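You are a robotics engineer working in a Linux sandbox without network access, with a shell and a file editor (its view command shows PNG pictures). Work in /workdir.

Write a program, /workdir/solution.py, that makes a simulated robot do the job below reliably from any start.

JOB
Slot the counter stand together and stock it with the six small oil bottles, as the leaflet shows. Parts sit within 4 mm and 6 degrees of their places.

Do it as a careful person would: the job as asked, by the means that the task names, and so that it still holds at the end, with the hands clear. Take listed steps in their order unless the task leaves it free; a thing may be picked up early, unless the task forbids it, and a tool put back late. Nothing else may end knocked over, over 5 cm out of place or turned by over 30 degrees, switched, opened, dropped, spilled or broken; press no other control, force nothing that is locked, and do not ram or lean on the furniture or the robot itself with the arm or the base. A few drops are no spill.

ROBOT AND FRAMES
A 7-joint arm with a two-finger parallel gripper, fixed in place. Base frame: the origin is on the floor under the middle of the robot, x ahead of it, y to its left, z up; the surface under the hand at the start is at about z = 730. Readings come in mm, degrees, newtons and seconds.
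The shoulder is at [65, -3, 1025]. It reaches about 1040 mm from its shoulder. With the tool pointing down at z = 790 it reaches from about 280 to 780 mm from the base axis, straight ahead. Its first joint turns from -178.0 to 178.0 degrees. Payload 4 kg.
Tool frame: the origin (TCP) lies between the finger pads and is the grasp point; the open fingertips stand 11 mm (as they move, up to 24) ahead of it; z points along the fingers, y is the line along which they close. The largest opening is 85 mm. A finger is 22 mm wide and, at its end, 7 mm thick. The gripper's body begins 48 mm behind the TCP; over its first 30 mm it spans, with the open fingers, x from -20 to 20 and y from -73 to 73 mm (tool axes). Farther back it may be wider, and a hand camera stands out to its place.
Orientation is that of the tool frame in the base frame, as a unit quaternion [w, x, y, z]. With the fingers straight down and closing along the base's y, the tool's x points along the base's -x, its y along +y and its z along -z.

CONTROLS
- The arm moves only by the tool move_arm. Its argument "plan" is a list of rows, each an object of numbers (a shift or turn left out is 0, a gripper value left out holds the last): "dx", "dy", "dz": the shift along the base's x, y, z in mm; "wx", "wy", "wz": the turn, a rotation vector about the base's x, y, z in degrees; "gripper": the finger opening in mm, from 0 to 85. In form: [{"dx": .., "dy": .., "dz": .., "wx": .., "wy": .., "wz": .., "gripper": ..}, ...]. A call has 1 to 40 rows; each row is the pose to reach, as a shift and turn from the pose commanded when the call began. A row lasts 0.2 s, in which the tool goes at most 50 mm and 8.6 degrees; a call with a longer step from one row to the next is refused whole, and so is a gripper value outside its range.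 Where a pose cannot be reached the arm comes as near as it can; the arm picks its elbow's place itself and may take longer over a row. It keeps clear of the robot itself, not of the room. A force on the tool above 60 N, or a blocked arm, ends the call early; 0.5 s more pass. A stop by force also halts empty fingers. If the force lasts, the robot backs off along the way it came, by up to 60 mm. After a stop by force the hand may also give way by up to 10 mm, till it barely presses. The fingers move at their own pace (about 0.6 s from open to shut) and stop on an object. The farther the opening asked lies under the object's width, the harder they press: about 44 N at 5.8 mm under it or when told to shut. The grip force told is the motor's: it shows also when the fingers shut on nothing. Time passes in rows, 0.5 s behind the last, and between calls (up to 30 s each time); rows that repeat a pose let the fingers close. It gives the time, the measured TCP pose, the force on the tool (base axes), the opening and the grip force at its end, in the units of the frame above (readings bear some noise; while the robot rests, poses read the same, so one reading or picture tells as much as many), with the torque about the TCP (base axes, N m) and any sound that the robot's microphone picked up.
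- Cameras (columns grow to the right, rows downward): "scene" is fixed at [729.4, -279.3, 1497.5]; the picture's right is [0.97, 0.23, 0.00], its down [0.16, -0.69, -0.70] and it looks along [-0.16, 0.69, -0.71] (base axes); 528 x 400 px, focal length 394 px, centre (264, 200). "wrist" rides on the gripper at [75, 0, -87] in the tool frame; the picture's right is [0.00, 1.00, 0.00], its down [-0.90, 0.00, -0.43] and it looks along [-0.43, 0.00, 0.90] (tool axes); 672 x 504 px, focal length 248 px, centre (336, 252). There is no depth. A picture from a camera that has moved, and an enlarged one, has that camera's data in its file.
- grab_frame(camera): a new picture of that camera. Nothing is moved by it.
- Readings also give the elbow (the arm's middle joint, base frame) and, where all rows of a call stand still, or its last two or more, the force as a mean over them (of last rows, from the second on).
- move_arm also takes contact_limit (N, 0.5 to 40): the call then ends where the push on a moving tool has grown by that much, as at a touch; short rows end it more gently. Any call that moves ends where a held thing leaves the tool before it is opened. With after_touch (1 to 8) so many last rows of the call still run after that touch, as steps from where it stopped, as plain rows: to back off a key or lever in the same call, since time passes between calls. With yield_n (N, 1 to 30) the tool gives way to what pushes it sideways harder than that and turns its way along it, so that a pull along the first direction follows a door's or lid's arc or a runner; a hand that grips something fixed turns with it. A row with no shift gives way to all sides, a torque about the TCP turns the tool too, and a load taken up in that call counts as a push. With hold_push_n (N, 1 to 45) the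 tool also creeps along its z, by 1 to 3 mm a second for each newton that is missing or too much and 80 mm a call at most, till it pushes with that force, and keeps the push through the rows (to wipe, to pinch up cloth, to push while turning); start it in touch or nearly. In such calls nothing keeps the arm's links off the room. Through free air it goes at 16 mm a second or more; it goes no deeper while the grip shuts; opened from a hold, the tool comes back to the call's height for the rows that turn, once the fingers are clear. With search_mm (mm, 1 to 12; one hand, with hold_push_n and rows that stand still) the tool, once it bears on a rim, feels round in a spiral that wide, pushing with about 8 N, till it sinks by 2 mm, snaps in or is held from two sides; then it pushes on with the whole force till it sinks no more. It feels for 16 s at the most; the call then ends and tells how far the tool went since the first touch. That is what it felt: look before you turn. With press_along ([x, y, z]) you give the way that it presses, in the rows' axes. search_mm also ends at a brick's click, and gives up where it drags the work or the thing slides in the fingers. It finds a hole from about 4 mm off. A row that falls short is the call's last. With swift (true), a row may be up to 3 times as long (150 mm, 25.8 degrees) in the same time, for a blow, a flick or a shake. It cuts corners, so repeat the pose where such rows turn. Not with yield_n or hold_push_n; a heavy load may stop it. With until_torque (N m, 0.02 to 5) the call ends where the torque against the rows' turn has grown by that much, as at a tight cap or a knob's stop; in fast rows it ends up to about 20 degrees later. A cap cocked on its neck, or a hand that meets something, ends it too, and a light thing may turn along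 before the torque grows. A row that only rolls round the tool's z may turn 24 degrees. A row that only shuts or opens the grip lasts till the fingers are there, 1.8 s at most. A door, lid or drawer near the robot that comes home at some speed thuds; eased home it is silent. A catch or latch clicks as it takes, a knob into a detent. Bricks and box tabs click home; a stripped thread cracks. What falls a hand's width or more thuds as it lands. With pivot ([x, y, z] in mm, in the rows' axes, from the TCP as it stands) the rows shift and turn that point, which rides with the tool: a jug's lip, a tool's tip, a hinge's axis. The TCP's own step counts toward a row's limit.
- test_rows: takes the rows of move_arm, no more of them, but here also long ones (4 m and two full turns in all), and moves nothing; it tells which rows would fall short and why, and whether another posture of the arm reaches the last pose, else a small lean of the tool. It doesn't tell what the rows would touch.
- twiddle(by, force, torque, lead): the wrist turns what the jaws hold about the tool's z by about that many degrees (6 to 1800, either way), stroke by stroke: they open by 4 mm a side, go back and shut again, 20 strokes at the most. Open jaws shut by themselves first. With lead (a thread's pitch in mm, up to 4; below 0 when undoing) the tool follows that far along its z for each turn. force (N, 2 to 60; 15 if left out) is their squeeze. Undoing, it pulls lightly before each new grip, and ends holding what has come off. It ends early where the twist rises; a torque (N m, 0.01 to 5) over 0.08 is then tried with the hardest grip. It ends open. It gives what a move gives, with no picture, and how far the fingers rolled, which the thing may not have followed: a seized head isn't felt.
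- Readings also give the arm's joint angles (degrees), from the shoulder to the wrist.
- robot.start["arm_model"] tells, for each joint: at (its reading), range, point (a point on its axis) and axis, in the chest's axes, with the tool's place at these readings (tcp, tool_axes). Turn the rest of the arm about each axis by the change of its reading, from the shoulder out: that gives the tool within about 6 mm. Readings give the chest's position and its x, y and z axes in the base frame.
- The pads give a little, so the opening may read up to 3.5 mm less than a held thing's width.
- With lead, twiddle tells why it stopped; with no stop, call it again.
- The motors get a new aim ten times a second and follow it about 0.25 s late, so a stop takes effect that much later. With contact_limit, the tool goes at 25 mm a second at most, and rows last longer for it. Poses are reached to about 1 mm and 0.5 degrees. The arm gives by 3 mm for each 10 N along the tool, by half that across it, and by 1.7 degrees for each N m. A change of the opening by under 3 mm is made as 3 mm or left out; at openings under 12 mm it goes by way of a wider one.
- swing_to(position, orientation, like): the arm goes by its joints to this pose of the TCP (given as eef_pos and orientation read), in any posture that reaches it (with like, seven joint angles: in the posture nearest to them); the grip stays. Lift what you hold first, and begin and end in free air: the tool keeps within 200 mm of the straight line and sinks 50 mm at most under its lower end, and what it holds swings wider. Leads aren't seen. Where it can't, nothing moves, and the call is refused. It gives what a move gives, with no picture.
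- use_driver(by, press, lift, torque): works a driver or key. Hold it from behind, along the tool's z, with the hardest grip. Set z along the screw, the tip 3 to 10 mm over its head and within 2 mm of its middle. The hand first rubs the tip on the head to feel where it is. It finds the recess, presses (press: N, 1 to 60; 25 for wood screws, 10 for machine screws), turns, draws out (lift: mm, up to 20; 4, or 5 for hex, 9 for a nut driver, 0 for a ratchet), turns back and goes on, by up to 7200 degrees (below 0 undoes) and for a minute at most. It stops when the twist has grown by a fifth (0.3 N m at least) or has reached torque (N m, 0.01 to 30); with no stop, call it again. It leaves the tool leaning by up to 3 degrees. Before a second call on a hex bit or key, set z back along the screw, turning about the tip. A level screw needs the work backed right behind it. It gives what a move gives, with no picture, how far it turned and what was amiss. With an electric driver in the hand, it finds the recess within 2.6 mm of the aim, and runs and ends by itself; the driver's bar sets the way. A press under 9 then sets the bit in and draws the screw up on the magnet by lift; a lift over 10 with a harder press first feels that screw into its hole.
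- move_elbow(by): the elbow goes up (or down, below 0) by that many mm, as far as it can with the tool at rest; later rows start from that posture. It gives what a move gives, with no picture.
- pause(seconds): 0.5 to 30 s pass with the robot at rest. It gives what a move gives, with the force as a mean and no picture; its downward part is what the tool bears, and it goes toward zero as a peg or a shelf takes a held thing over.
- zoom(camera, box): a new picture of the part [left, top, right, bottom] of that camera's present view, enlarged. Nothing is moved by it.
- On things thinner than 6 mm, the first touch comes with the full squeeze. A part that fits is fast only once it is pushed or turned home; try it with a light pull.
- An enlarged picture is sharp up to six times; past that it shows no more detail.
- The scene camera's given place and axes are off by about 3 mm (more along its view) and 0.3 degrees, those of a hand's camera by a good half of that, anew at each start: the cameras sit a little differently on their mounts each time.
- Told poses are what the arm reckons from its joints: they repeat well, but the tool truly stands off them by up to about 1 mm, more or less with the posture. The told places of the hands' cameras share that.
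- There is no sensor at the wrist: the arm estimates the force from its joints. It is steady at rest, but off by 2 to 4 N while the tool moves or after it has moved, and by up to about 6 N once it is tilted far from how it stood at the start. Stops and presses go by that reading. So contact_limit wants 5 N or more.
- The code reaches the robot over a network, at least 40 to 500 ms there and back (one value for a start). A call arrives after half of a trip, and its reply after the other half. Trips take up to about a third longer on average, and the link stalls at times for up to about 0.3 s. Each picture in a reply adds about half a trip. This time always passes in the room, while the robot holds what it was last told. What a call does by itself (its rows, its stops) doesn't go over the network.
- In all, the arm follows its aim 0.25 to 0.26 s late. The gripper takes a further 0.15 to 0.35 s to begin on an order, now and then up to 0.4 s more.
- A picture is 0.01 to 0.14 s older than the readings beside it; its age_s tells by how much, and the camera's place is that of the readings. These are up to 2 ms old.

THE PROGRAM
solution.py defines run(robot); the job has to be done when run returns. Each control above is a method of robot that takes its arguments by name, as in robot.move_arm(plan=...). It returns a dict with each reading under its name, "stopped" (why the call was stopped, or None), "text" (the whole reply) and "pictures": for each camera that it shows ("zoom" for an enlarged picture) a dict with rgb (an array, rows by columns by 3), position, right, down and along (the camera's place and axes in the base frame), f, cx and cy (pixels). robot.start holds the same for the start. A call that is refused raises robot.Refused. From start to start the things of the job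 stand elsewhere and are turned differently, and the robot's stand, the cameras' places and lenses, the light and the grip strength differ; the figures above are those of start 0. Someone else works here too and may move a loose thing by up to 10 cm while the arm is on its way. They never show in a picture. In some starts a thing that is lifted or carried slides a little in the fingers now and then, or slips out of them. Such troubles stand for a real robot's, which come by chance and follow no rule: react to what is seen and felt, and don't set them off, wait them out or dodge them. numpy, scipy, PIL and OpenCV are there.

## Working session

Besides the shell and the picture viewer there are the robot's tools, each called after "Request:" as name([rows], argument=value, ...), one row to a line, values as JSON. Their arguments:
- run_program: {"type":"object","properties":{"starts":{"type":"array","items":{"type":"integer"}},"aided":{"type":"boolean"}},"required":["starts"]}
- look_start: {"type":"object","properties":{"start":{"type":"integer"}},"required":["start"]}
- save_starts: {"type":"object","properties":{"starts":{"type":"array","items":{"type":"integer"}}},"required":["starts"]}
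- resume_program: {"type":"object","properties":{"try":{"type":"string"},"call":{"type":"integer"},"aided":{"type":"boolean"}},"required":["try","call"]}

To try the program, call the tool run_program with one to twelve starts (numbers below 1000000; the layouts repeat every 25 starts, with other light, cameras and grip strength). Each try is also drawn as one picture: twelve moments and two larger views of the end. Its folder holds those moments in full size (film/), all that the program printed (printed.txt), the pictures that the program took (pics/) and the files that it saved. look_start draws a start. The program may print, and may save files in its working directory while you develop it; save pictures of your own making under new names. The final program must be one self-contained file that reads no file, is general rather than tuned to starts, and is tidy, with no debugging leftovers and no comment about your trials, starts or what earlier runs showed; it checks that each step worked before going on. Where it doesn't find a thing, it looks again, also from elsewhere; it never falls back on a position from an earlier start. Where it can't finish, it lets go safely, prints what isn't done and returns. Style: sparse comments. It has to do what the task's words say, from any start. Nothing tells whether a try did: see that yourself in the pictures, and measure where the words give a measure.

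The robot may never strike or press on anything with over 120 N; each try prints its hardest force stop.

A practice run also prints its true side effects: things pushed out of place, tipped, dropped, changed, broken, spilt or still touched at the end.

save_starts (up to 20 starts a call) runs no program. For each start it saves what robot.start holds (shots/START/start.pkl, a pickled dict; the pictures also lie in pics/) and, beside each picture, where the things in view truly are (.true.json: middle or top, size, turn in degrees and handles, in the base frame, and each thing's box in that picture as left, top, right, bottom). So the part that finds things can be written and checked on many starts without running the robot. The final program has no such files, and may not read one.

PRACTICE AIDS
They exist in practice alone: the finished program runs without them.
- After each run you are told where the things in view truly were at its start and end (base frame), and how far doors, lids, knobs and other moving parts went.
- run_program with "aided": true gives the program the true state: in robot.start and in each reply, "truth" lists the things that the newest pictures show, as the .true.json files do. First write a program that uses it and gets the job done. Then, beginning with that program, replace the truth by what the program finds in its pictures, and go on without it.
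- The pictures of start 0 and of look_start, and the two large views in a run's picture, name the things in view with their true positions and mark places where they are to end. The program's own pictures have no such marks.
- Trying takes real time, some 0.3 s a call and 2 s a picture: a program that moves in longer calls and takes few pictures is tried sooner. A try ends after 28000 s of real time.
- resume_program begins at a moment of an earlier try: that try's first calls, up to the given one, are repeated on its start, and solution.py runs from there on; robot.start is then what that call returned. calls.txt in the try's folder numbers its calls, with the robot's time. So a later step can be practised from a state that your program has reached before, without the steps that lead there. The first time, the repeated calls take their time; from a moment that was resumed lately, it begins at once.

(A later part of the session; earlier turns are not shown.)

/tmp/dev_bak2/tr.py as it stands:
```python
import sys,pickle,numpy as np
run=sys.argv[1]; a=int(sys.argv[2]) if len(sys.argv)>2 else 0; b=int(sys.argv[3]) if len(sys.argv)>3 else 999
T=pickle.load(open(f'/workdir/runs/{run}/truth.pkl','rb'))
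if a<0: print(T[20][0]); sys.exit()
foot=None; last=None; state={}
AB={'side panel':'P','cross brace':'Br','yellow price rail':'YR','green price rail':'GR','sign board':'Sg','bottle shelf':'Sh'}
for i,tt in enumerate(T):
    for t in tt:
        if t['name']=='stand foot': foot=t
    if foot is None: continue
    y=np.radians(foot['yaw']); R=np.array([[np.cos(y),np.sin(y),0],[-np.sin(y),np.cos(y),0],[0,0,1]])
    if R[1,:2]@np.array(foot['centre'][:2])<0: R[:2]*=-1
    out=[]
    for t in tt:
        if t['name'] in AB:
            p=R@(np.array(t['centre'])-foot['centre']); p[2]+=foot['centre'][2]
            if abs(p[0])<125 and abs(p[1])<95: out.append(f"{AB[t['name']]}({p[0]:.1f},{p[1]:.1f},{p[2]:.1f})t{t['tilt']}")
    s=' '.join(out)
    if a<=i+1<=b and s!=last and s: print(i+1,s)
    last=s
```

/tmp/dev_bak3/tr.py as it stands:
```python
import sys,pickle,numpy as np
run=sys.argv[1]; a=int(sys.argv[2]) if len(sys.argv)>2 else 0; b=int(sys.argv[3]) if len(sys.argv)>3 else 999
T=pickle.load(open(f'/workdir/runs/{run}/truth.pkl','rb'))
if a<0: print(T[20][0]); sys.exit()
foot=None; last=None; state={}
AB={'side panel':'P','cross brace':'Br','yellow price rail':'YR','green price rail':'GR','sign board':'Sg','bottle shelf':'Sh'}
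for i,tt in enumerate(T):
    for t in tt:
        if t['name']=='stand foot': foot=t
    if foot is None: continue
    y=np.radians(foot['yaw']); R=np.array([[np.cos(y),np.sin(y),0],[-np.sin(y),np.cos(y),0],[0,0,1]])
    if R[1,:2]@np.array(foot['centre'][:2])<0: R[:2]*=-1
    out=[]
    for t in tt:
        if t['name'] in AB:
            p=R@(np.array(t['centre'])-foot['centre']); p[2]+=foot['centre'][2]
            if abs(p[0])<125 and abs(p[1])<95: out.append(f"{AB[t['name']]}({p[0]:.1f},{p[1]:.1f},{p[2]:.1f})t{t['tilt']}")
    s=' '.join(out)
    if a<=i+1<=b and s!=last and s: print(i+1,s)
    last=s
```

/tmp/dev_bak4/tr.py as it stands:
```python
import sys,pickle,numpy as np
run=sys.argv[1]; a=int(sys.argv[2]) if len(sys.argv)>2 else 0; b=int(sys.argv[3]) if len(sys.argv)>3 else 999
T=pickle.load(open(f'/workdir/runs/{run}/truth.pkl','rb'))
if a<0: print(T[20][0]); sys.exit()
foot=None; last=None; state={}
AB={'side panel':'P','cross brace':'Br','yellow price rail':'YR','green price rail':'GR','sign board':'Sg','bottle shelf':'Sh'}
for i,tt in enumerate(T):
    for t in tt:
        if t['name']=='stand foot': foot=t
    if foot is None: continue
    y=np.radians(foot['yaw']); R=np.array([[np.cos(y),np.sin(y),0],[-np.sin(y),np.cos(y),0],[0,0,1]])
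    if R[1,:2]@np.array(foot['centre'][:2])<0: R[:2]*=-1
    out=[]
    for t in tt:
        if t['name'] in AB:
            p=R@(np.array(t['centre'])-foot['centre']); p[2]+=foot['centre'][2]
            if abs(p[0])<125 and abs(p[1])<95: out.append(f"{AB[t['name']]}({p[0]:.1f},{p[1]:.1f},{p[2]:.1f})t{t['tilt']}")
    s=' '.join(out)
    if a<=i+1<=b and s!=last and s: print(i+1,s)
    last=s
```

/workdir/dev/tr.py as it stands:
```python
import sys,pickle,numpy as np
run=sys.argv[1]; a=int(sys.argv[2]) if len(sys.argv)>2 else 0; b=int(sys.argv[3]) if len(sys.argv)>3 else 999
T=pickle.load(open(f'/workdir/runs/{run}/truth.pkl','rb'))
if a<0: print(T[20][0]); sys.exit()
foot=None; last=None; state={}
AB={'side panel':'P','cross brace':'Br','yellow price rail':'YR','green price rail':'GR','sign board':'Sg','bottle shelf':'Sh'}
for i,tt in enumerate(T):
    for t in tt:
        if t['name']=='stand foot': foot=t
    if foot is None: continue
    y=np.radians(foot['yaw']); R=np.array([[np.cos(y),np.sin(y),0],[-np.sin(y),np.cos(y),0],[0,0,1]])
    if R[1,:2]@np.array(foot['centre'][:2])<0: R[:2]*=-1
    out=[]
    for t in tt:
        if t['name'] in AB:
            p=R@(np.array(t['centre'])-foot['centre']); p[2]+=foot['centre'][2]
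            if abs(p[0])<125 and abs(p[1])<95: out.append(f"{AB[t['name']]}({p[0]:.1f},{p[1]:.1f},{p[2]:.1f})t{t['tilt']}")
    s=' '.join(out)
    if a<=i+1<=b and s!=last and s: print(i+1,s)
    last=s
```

```bash
cd /workdir; for s in 26 28; do awk '/stage lodged cross brace 3/{f=1} f' runs/026_start$s/log.txt | grep -v ' miss \|fingers\|swing\|plan' | sed 's/  */ /g; s/\[ /[/g; s/ \]/]/g' | cut -c1-150 | head -32; python dev/tr.py 026_start$s 34 48; done
```

```text
[41|176] stage lodged cross brace 3
[41|179] pick cross brace [-4. 0. 37.22] lean 16 firm [34. 59. 0. 54. -16. 73. 114.]
[42|184] sight [-0.54 0.34 -0. -0. -0. -0.07] 0.99 err [0.1 -1.7 4.] tilt 3
[44|189] sight [0.17 0.06 0. -0. 0. 0.02] 0.96 err [-0.1 -1.8 4.] tilt 3
[44|190] width 6.0 [-0.5 0. -1.5] 20.2
[44|191] swept [-6.61 0.14 17.9] [-1.1 -0.5 0.3] [0.14, -0.21, -0.03] False
[44|192] swept [3.71 0.02 16.83] [-3.5 1.7 -0.8] [0.28, -0.16, -0.08] False
[44|193] swept [3.8 0.11 16.54] [-2.4 -0.6 2.1] [0.38, 0.04, -0.08] False
[44|194] swept [0.78 0.12 15.8] [1.1 -0.9 1.8] [0.27, -0.05, -0.03] False
[44|195] swept [0.25 0.13 12.8] [-0.4 0.7 1.1] [0.28, -0.06, -0.01] False
[46|198] in hand [0. 0.36 0.57 -0. 0. 0.04] 0.94 err [-0.2 -1.5 4.6] tilt 2
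[46|199] eased 0 [0.91 -0.34 0.81] lag 0.8 [-1.3 -3.8 2.6] False
[46|200] pushed [1.51 -1.75 -1.8 -0.05 0.1 -0.05] [-1. -1.6 1.1] [0.18, -0.17, 0.08]
[47|205] foot [0.29 -1.39 0. 0. 0. -0.09] 0.9
[47|205] sits side panel [-0.27 0.62 0.26 3.7 0.02 0.05] 0.81 err [0.7 -6.6 0.5] tilt 4
[47|205] sits side panel [-0.39 0.45 0.64 3.36 0.18 -0.22] 0.85 err [0.8 -6. 0.5] tilt 4
[47|205] sits cross brace [1.9 0.32 2.75 0.9 0.27 -0.02] 0.99 err [1.7 1.4 2.] tilt 1
[47|205] lean [3.7, 3.4] si(-88,842)t4 si(101,842)t4 cr(2,787)t1
[47|205] stage seat shelf 1
[47|208] pick shelf [0. 0. 23.23] lean 6 firm [36. 42. 0. 110. 13. 28. -91.]
[48|213] sight [-0.63 0.97 0. 0. 0. 0.04] 0.89 err [-0.2 0.1 0.] tilt 0
[50|218] sight [-0.06 -0.02 0. 0. 0. 0.07] 0.83 err [-0.2 0.2 0.] tilt 0
[50|219] width 54.0 [-2. 0.4 -0.1] 20.6
[52|225] in hand [0.03 0.75 0.11 -0.13 0.34 0.29] 0.87 err [0.1 1. -0.5] tilt 0
[53|226] stand [-0.02 0.45 0. 0. 0. 0.14] 0.99
[53|228] eased 1.4 [1.01 0.16 35.99] lag 0.6 [0. -3.2 2.3] False
[53|229] eased 1.4 [-0.34 0.01 29.39] lag 2.0 [-1. 0.9 5.1] False
[53|230] eased 1.4 [-0.52 0.34 9.09] lag 1.7 [0. -1.7 3.3] False
[53|231] eased 1.4 [-0.14 -0.26 4.19] lag 0.8 [-1.6 1.8 1.5] False
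[53|232] eased 1.4 [-0.45 -0.05 1.19] lag 1.2 [-0.8 1.8 3.6] False
[53|233] pushed [-0.53 -0.11 0.59 -0.06 0.03 -0.11] [-0.2 2. 0.5] [-0.22, -0.12, -0.06]
[54|238] foot [-0.55 -1.03 0. 0. 0. -0.04] 0.96
34 P(-94.2,0.4,842.0)t1 P(95.8,0.8,842.0)t1 Br(-0.3,38.6,850.0)t0
37 P(-95.0,-0.2,842.0)t0 P(95.0,0.2,841.0)t0 Br(-7.3,39.6,803.0)t1
40 P(-100.0,-0.2,842.0)t3 P(95.0,0.2,841.0)t0 Br(-6.7,38.8,808.0)t3
42 P(-100.0,-0.2,842.0)t3 P(95.0,0.2,841.0)t0 Br(-6.7,38.8,807.0)t3
45 P(-91.4,-0.0,842.0)t2 P(97.2,0.6,842.0)t1 Br(-0.3,38.6,803.0)t2
47 P(-88.6,-0.4,842.0)t4 P(100.8,0.8,842.0)t4 Br(1.3,39.8,787.0)t1
[39|172] stage lodged cross brace 3
[39|175] pick cross brace [-4. 0. 37.22] lean 16 firm [26. 52. 0. 69. -14. 69. 130.]
[40|180] sight [-0.68 0.22 0. 0. -0. 0.07] 0.99 err [-0.4 -2.5 0.] tilt 1
[42|185] sight [0.27 0.05 0. -0. -0. 0.04] 0.98 err [-0.6 -2.6 0.] tilt 1
[42|186] width 5.9 [1.4 0.2 0.7] 42.7
[42|187] swept [-6.3 0.26 17.89] [1.1 -0.7 4.] [-0.06, 0.11, 0.2] False
[42|188] swept [2.54 0.02 15.81] [-2.1 2. 2.1] [-0.04, -0.02, 0.1] False
[42|189] swept [2.38 0.31 14.88] [-1.3 0.7 2.2] [-0.07, -0.19, 0.04] False
[42|190] swept [1.33 0.25 14.18] [4.3 0.8 -0.3] [-0.2, -0.05, 0.14] False
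[42|191] swept [1.56 0.26 12.58] [4.2 -1.8 0.6] [0.05, 0.05, 0.05] False
[44|194] in hand [0. -0.05 0.1 -0. 0. -0.06] 0.97 err [-0.9 -1.8 0.2] tilt 0
[44|195] eased 0 [1.78 0.16 8.34] lag 0.0 [5.5 -0.9 2.5] True
[44|196] pushed [1.35 -1.11 8.14 0.12 -0.08 -0.06] [4.6 -0.2 2.8] [0.09, 0.05, 0.04]
[45|201] foot [-2.22 -0.97 0. 0. 0. 0.04] 0.94
[45|201] sits side panel [-0.08 0.58 0.58 5.12 -0.03 -0.05] 0.73 err [1.8 -10.1 0.5] tilt 5
[45|201] sits side panel [-0.54 0.56 0.45 5.04 0.11 -0.11] 0.85 err [1.3 -9.5 0.5] tilt 5
[45|201] sits cross brace [3.3 0.03 7.89 0.51 0.28 -0.12] 0.99 err [4.1 1.2 8.] tilt 0
[45|201] lean [5.1, 5.0] si(-85,842)t5 si(104,842)t5 cr(4,793)t0
[45|201] AMISS cross brace False [-0.08 0.31 7.89 0.51 0.28 -0.01]
[45|201] TROUBLE the cross brace does not sit in its place None
[50|219] foot [0.5 -0.19 0. 0. 0. -0.17] 0.92
[50|219] found sign board 1.3 [665.01 71.37 742.] 41 err [2.6 -0.1 -0.5] tilt 0
[50|219] found green rail 1.52 [692.77 39.44 742.] 41 err [2. 0.4 0.] tilt 0
[50|219] found yellow rail 1.28 [255.08 438.18 742.] 50 err [2. 0.5 0.] tilt 0
[50|219] weak shelf 0.95 [459.22 38.74 730.] 130 err [-1.6 -2.3 0.] tilt 0
[50|219] weak shelf 0.9 [427.51 645.94 730.] 142 err [-166.5 430.6 0.] tilt 0
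[50|219] found green bottle 1.57 [751.47 4.86 730.] 0 err [1.5 1.1 0.2] tilt 0
[50|219] found green bottle 1.56 [853.72 103.79 730.] 0 err [2.3 1.2 0.2] tilt 0
[50|219] found green bottle 1.4 [564.74 -86.09 730.] 0 err [2.3 2.1 0.2] tilt 0
[50|219] found yellow bottle 1.72 [284.51 614.17 730.] 0 err [1.5 1.8 0.2] tilt 0
[50|219] found yellow bottle 1.6 [184.92 474.5 730.] 0 err [2.1 1.5 0.2] tilt 0
[50|219] found yellow bottle 1.48 [352.06 584.81 730.] 0 err [0.9 2.2 0.2] tilt 0
34 P(-93.8,0.8,842.0)t0 P(95.5,0.2,842.0)t0 Br(0.1,38.6,850.0)t0
36 P(-93.8,0.8,842.0)t0 P(95.5,0.2,842.0)t0 Br(-0.7,38.1,850.0)t0
37 P(-95.2,1.1,841.0)t0 P(95.5,0.2,842.0)t0 Br(-7.6,39.8,803.0)t1
40 P(-99.1,-0.1,842.0)t3 P(91.9,0.4,842.0)t2 Br(-4.8,39.1,803.0)t1
43 P(-86.1,-0.4,842.0)t5 P(102.7,-0.1,842.0)t5 Br(3.7,38.4,798.0)t0
45 P(-86.1,-0.4,842.0)t5 P(103.2,-1.0,842.0)t5 Br(2.9,37.9,793.0)t0
```

```bash
cd /workdir; ls; ls dev; wc -l dev/*.py; cat dev/build.py
```

```text
dev
pics
runs
shots
solution.py
start0
tab.py
a_geom.py
b_shapes.py
base.py
build.py
c_vision.py
d_arm.py
e_plan.py
exp.py
f_site.py
g_job.py
hd.py
lg.sh
lib.py
mont.py
p_brace.py
p_sing.py
t_cal.py
t_cal2.py
t_col.py
t_det.py
t_fit.py
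t_plan.py
t_tumble.py
tr.py
util.py
vw.py
x_motion0.py
z_dbg.py
    65 dev/a_geom.py
   253 dev/b_shapes.py
    60 dev/base.py
    11 dev/build.py
   336 dev/c_vision.py
   175 dev/d_arm.py
   160 dev/e_plan.py
    16 dev/exp.py
   328 dev/f_site.py
   434 dev/g_job.py
     9 dev/hd.py
    26 dev/lib.py
    11 dev/mont.py
    55 dev/p_brace.py
    16 dev/p_sing.py
    26 dev/t_cal.py
    20 dev/t_cal2.py
    42 dev/t_col.py
    10 dev/t_det.py
    23 dev/t_fit.py
    28 dev/t_plan.py
    38 dev/t_tumble.py
    20 dev/tr.py
    21 dev/util.py
    12 dev/vw.py
    38 dev/x_motion0.py
    78 dev/z_dbg.py
  2311 total
import sys,re
D='/workdir/dev/'
s=''.join(open(D+n).read() for n in ('a_geom.py','b_shapes.py','c_vision.py','d_arm.py','e_plan.py','f_site.py','g_job.py'))
if len(sys.argv)>1 and sys.argv[1]=='final':
    s=''.join(l for l in s.splitlines(True) if not l.rstrip().endswith('#dbg'))
else:
    s+=open(D+'z_dbg.py').read()
    for p in sys.argv[1:]: s+='\n\n'+open(D+p).read()
s=re.sub(r'\n{4,}','\n\n\n',s)
open('/workdir/solution.py','w').write(s)
compile(s,'solution.py','exec'); print(len(s.splitlines()),'lines')
```

```bash
cd /workdir; cat dev/a_geom.py dev/b_shapes.py
```

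```text
"""Slot the counter stand together and stock it, as its leaflet shows.

Parts are found by colour, placed by fitting their outlines to wrist pictures,
measured again in the fingers, and set in with a guarded descent.
Poses are 4x4 matrices in mm. A part's frame has its origin at the middle of
its underside, x along its length and y across the faces that are gripped.
"""
import collections
import functools
import itertools

import cv2
import numpy as np
from scipy import ndimage
from scipy.optimize import least_squares
from scipy.spatial.transform import Rotation

inv = np.linalg.inv
norm = np.linalg.norm


def frame(x=0., y=0., z=0., yaw=0., pitch=0.):
    T = np.eye(4)
    T[:3, :3] = Rotation.from_euler('ZY', [yaw, pitch], degrees=True).as_matrix()
    T[:3, 3] = x, y, z
    return T


def twist(v):
    """Pose from a shift in mm and a rotation vector in degrees."""
    T = np.eye(4)
    T[:3, :3] = cv2.Rodrigues(np.radians(np.array(v[3:], float)))[0]
    T[:3, 3] = v[:3]
    return T


def untwist(T):
    return np.r_[T[:3, 3], Rotation.from_matrix(T[:3, :3]).as_rotvec(degrees=True)]


def apply(T, points):
    return np.asarray(points, float) @ T[:3, :3].T + T[:3, 3]


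def shifted(T, x=0., y=0., z=0.):
    T = T.copy()
    T[:3, 3] += x, y, z
    return T


def yaw_of(T):
    return np.degrees(np.arctan2(T[1, 0], T[0, 0]))


def wrap(angle):
    return (angle + 180.) % 360. - 180.


FINGERS_DOWN = np.diag([1., -1., -1., 1.])


def tool_at(x, y, z, side, lean=0.):
    """Fingers down with the camera toward the bearing `side`; with lean they point that way too."""
    return frame(x, y, z, side, -lean) @ FINGERS_DOWN


# ---------------------------------------------------------------- shapes

def edge(a, b, n1, n2, step=3.):
    """Samples along an edge: point, direction and the normals of the two faces."""
    a, b = np.array(a, float), np.array(b, float)
    length = norm(b - a)
    if length < 3.5:
        return []
    n = max(1, int((length - 2) / step))
    return [(a + (b - a) * (1 + (length - 2) * (i + .5) / n) / length, (b - a) / length, n1, n2)
            for i in range(n)]


def prism(profile, axis, low, high):
    """Edges of a counter-clockwise outline drawn out along the axis (1: y, 2: z)."""
    def lift(p, c):
        return np.insert(np.array(p, float), axis, c)
    pts = np.array(profile, float)
    runs = np.roll(pts, -1, 0) - pts
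    normals = runs[:, ::-1] * (1, -1) / norm(runs, axis=1)[:, None]
    out = []
    for i, p in enumerate(pts):
        side = lift(normals[i], 0)
        for c, way in ((low, -1), (high, 1)):
            out += edge(lift(p, c), lift(p + runs[i], c), side, lift((0, 0), way))
        out += edge(lift(p, low), lift(p, high), lift(normals[i - 1], 0), side, (high - low) / 7)
    return out


def circle(x, radius, z, n, outward=1, up=1):
    out = []
    for a in np.arange(n) * 2 * np.pi / n:
        r = np.array([np.cos(a), np.sin(a), 0.])
        out.append((r * radius + (x, 0, z), np.array([-r[1], r[0], 0.]), r * outward, np.array([0., 0., up])))
    return out


def rectangle(x0, x1, y0, y1):
    return [(x0, y0), (x1, y0), (x1, y1), (x0, y1)]


def corners(box):
    return np.array(list(itertools.product(*np.reshape(box, (3, 2)))), float)


def grid(xs, ys, zs):
    return list(itertools.product(xs, ys, zs))


def ring(radius, z, n):
    return [sample[0] for sample in circle(0, radius, z, n)]


def along_rim(profile, axis, level, depth):
    """Points that lie `depth` inside an outline (outside, if below 0), at a level on the axis."""
    outline, out = np.array(profile, np.float32), []
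    for a, b in zip(outline, np.roll(outline, -1, 0)):
        n = round(norm(b - a) / 14)
        for t in (np.arange(n) + .5) / max(n, 1):
            p = a + (b - a) * t + (b - a)[::-1] * (-1, 1) / norm(b - a) * depth
            if cv2.pointPolygonTest(outline, tuple(map(float, p)), True) / depth > .9:
                out.append(np.insert(p, axis, level))
    return out


def wire(boxes, step=9.):
    """Points along the edges of boxes."""
    out = []
    for box in boxes:
        for a, b in itertools.combinations(corners(box), 2):
            if np.count_nonzero(a != b) == 1:
                out.append(np.linspace(a, b, int(norm(b - a) / step) + 2))
    return np.vstack(out)


COLOURS = ('brown', 'red', 'blue', 'green', 'yellow', 'black', 'white')


class Shape:
    """Edges to fit, boxes (x0, x1, y0, y1, z0, z1) that fill the body, and points on and off its colour.

    `inside` and `outside` suit the part as it stands, seen from above; `on` and `off` suit any pose.
    """

    def __init__(self, name, colour, edges, boxes, inside=(), outside=(), on=(), off=()):
        self.name, self.colour = name, COLOURS.index(colour)
        self.points, self.tangents, self.n1, self.n2 = (np.array(c, float) for c in zip(*edges))
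        self.colours = np.full(len(self.points), self.colour)
        self.boxes = np.array(boxes, float)
        self.wire, self.core = wire(self.boxes), wire(self.boxes + (1.5, -1.5) * 3)
        self.inside, self.outside, self.on, self.off = (np.array(p, float) for p in (inside, outside, on, off))
        self.low, self.high = self.boxes[:, 0::2].min(0), self.boxes[:, 1::2].max(0)
        self.middle = (self.low + self.high) / 2
        size = self.high - self.low
        self.radii = np.sqrt(size @ size - size ** 2) / 2
        self.rounds = []

    @staticmethod
    def joined(members):
        """One shape from (shape, pose) pairs that lie square to each other."""
        edges, boxes = [], []
        for shape, T in members:
            edges += zip(apply(T, shape.points), *(v @ T[:3, :3].T for v in (shape.tangents, shape.n1, shape.n2)))
            for box in shape.boxes:
                c = apply(T, corners(box))
                boxes.append(np.c_[c.min(0), c.max(0)].ravel())
        whole = Shape('stand', 'brown', edges, boxes)
        whole.colours = np.concatenate([shape.colours for shape, _ in members])
        return whole


SPAN, BOARD_END = 95., 113.
FOOT_HEIGHT, TAB, CAP = 20., 12., 11.8
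POCKETS = (-57., 0., 57.)


def make_foot():
    edges = prism(rectangle(-125, 125, -95, 95), 2, 0, FOOT_HEIGHT)
    edges = [e for e in edges if e[0][2] > 1]
    for x in (-SPAN, SPAN):
        slot = rectangle(x - 5.1, x + 5.1, -45.6, 45.6)[::-1]
        edges += [e for e in prism(slot, 2, 0, FOOT_HEIGHT) if e[0][2] > FOOT_HEIGHT - 1]
    return Shape('foot', 'brown', edges, [(-125, 125, -95, 95, 0, FOOT_HEIGHT)],
                 grid((0, -60, 60, -118, 118), (0, -88, 88), (20,)),
                 grid((-135, 135), (-80, 0, 80), (20,)) + grid((-110, -40, 40, 110), (-105, 105), (20,)))


def make_panel():
    def fork(x, top):
        return [(x + 11, top - 1.5), (x + 9.5, top), (x + 5.1, top), (x + 3.6, top - 1.5), (x + 3.6, top - 14),
                (x - 3.6, top - 14), (x - 3.6, top - 1.5), (x - 5.1, top), (x - 9.5, top), (x - 11, top - 1.5)]
    outline = ([(-89, TAB), (-45, TAB), (-45, 1.5), (-43.5, 0), (43.5, 0), (45, 1.5), (45, TAB), (89, TAB)]
               + fork(78, 207) + [(67, 74), (44.1, 74), (42.6, 72.5), (42.6, 47), (35.4, 47), (35.4, 72.5),
                                  (33.9, 74), (11, 74)] + fork(0, 112) + [(-11, 32), (-67, 32)] + fork(-78, 70))
    blocks = [(-45, 45, 0, TAB), (-89, 89, TAB, 32), (-89, -67, 32, 70), (-11, 11, 32, 112),
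              (11, 67, 32, 74), (67, 89, 32, 207)]
    return Shape('side panel', 'red', prism(outline, 1, -4.5, 4.5),
                 [(x0, x1, -4.5, 4.5, z0, z1) for x0, x1, z0, z1 in blocks],
                 grid((25,), (0,), (65,)) + grid((-82, -40, 0, 40, 82), (0,), (22,)) + grid((-78,), (0,), (52,))
                 + grid((0,), (0,), (60, 92)) + grid((55,), (0,), (65,)) + grid((78,), (0,), (70, 110, 150, 188)),
                 grid((-100,), (0,), (20, 65)) + grid((102,), (0,), (150, 205)) + grid((-78,), (-14, 14), (72,))
                 + grid((0,), (-14, 14), (114,)) + grid((78,), (-16, 16), (209,)),
                 along_rim(outline, 1, 0, 4), along_rim(outline, 1, 0, -7))


def make_board(name, colour, height, notch):
    outline = [(-BOARD_END, 0)]
    for x in (-SPAN, SPAN):
        outline += [(x - 6.6, 0), (x - 5.1, 1.5), (x - 5.1, notch), (x + 5.1, notch), (x + 5.1, 1.5), (x + 6.6, 0)]
    outline += [(BOARD_END, 0), (BOARD_END, height - 3), (BOARD_END - 3, height),
                (3 - BOARD_END, height), (-BOARD_END, height - 3)]
    return Shape(name, colour, prism(outline, 1, -3, 3), [(-BOARD_END, BOARD_END, -3, 3, 0, height)],
                 grid((0, -36, 36, -72, 72, -108, 108), (0,), (height - 3, height - 12)),
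                 grid((-122, 122), (0,), (height, height - 10)) + grid((-90, 0, 90), (-14, 14), (height + 4,)),
                 along_rim(outline, 1, 0, 3), along_rim(outline, 1, 0, -5))


def make_shelf():
    outline = rectangle(-105, 105, -27, 27)
    edges = prism(outline, 2, 6, 12)
    for x in POCKETS:
        edges += circle(x, 20.5, 12, 36, outward=-1)
    return Shape('shelf', 'white', edges, [(-105, 105, -27, 27, 6, 12), (-90, 90, -27, 27, 0, 6)],
                 grid((28, -28, -99, 99), (0, -21, 21), (12,)),
                 grid((-113, 113), (-15, 15), (12,)) + grid((-90, -30, 30, 90), (-35, 35), (12,)),
                 along_rim(outline, 2, 9, 3), along_rim(outline, 2, 9, -7))


def make_bottle(name, colour):
    edges = circle(0, CAP, 115.7, 48) + circle(0, 19.2, 38, 48, up=0) + circle(0, 19.2, 74, 48, up=0)
    boxes = [(-a, a, -b, b, 0, 90) for a, b in ((18, 6), (13.4, 13.4), (6, 18))]
    boxes += [(-a, a, -b, b, 90, 115.5) for a, b in ((11, 4), (8.2, 8.2), (4, 11))]
    shape = Shape(name, colour, edges, boxes, [(0, 0, 114), (0, 0, 106), (0, 0, 56)] + ring(8, 116, 6),
                  ring(27, 116, 10), ring(8, 106, 6) + ring(8, 112, 6) + ring(14, 44, 6) + ring(14, 68, 6),
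                  ring(20, 111, 8) + ring(6, 125, 4) + ring(28, 56, 8))
    shape.rounds = [(CAP, 102, 115), (19.2, 39, 73)]
    return shape


FOOT, PANEL, SHELF = make_foot(), make_panel(), make_shelf()
BRACE = make_board('cross brace', 'blue', 36, 18)
GREEN_RAIL = make_board('green rail', 'green', 28, 12)
YELLOW_RAIL = make_board('yellow rail', 'yellow', 28, 12)
SIGN = make_board('sign board', 'black', 55, 12)
BOARDS = (BRACE, SIGN, GREEN_RAIL, YELLOW_RAIL)
GREEN_BOTTLE = make_bottle('green bottle', 'green')
YELLOW_BOTTLE = make_bottle('yellow bottle', 'yellow')
RACK = Shape('rack', 'white', prism(rectangle(-50, 50, -60, 60), 2, 0, 12),
             [(-50, 50, -60, 60, 0, 12), (-41, -29, -60, 60, 12, 24), (29, 41, -60, 60, 12, 24)])


def fingertip(width):
    """How far the fingertips stand ahead of the TCP."""
    return np.sqrt(57. ** 2 - (width / 2 - 6) ** 2) - 32.8


class Body:
    """The hand at one opening, as boxes in the tool frame: all of it, or what its camera can see."""
    colour = None

    def __init__(self, width, whole):
        tip, h = fingertip(width), width / 2
        finger = [(11, h, h + 7.5, tip - 38, tip), (11, h + 7, h + 14, tip - 40, tip - 6),
                  (20, max(h - 16, min(h, 6)), h + 15, -70, tip - 37), (14, h + 14, h + 24, tip - 58, tip - 39),
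                  (14, h + 20, h + 32, tip - 62, tip - 45), (12, 20, h / 2 + 48, -70, tip - 55),
                  (12, 20, max(64, h + 31), -95, tip - 68)]
        boxes = [(-x, x, *sorted((side * y0, side * y1)), z0, z1) for x, y0, y1, z0, z1 in finger for side in (1, -1)]
        boxes.append((-20, 20, -20, 20, -78, -48))
        if whole:
            boxes += [(-a, a, -b, b, -300, -78) for a, b in ((45, 20), (35, 35), (20, 45))]
            boxes += [(-68, -38, -19, 19, -112, -72), (56, 97, -19, 19, -122, -76), (40, 86, -47, 47, -205, -138)]
        else:
            boxes.append((-68, 38, -38, 38, -112, -74))
        self.boxes = np.array(boxes, float)
        self.wire = wire(self.boxes)


@functools.lru_cache(None)
def body(width, whole=True):
    return Body(width, whole)


class Thing:
    def __init__(self, shape, pose):
        self.shape, self.pose = shape, pose

    def points(self):
        return apply(self.pose, self.shape.wire)

    def middle(self):
        return apply(self.pose, self.shape.middle)

    def overlaps(self, other):
        return box_distance(apply(inv(other.pose) @ self.pose, self.shape.core), other.shape.boxes) < -.5


def box_distance(points, boxes):
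    beyond = np.maximum(boxes[:, 0::2] - points[:, None], points[:, None] - boxes[:, 1::2])
    return (norm(np.maximum(beyond, 0), axis=2) + np.minimum(beyond.max(2), 0)).min()


def gap(a, a_pose, b, b_pose, enough=30.):
    """The least distance between two bodies, up to `enough`."""
    least, T = enough, inv(b_pose) @ a_pose
    for one, other, pose in ((a, b, T), (b, a, inv(T))):
        p = apply(pose, one.wire)
        low, high = other.boxes[:, 0::2].min(0), other.boxes[:, 1::2].max(0)
        p = p[np.all((p > low - least) & (p < high + least), axis=1)]
        if len(p):
            least = min(least, box_distance(p, other.boxes))
    return least
```

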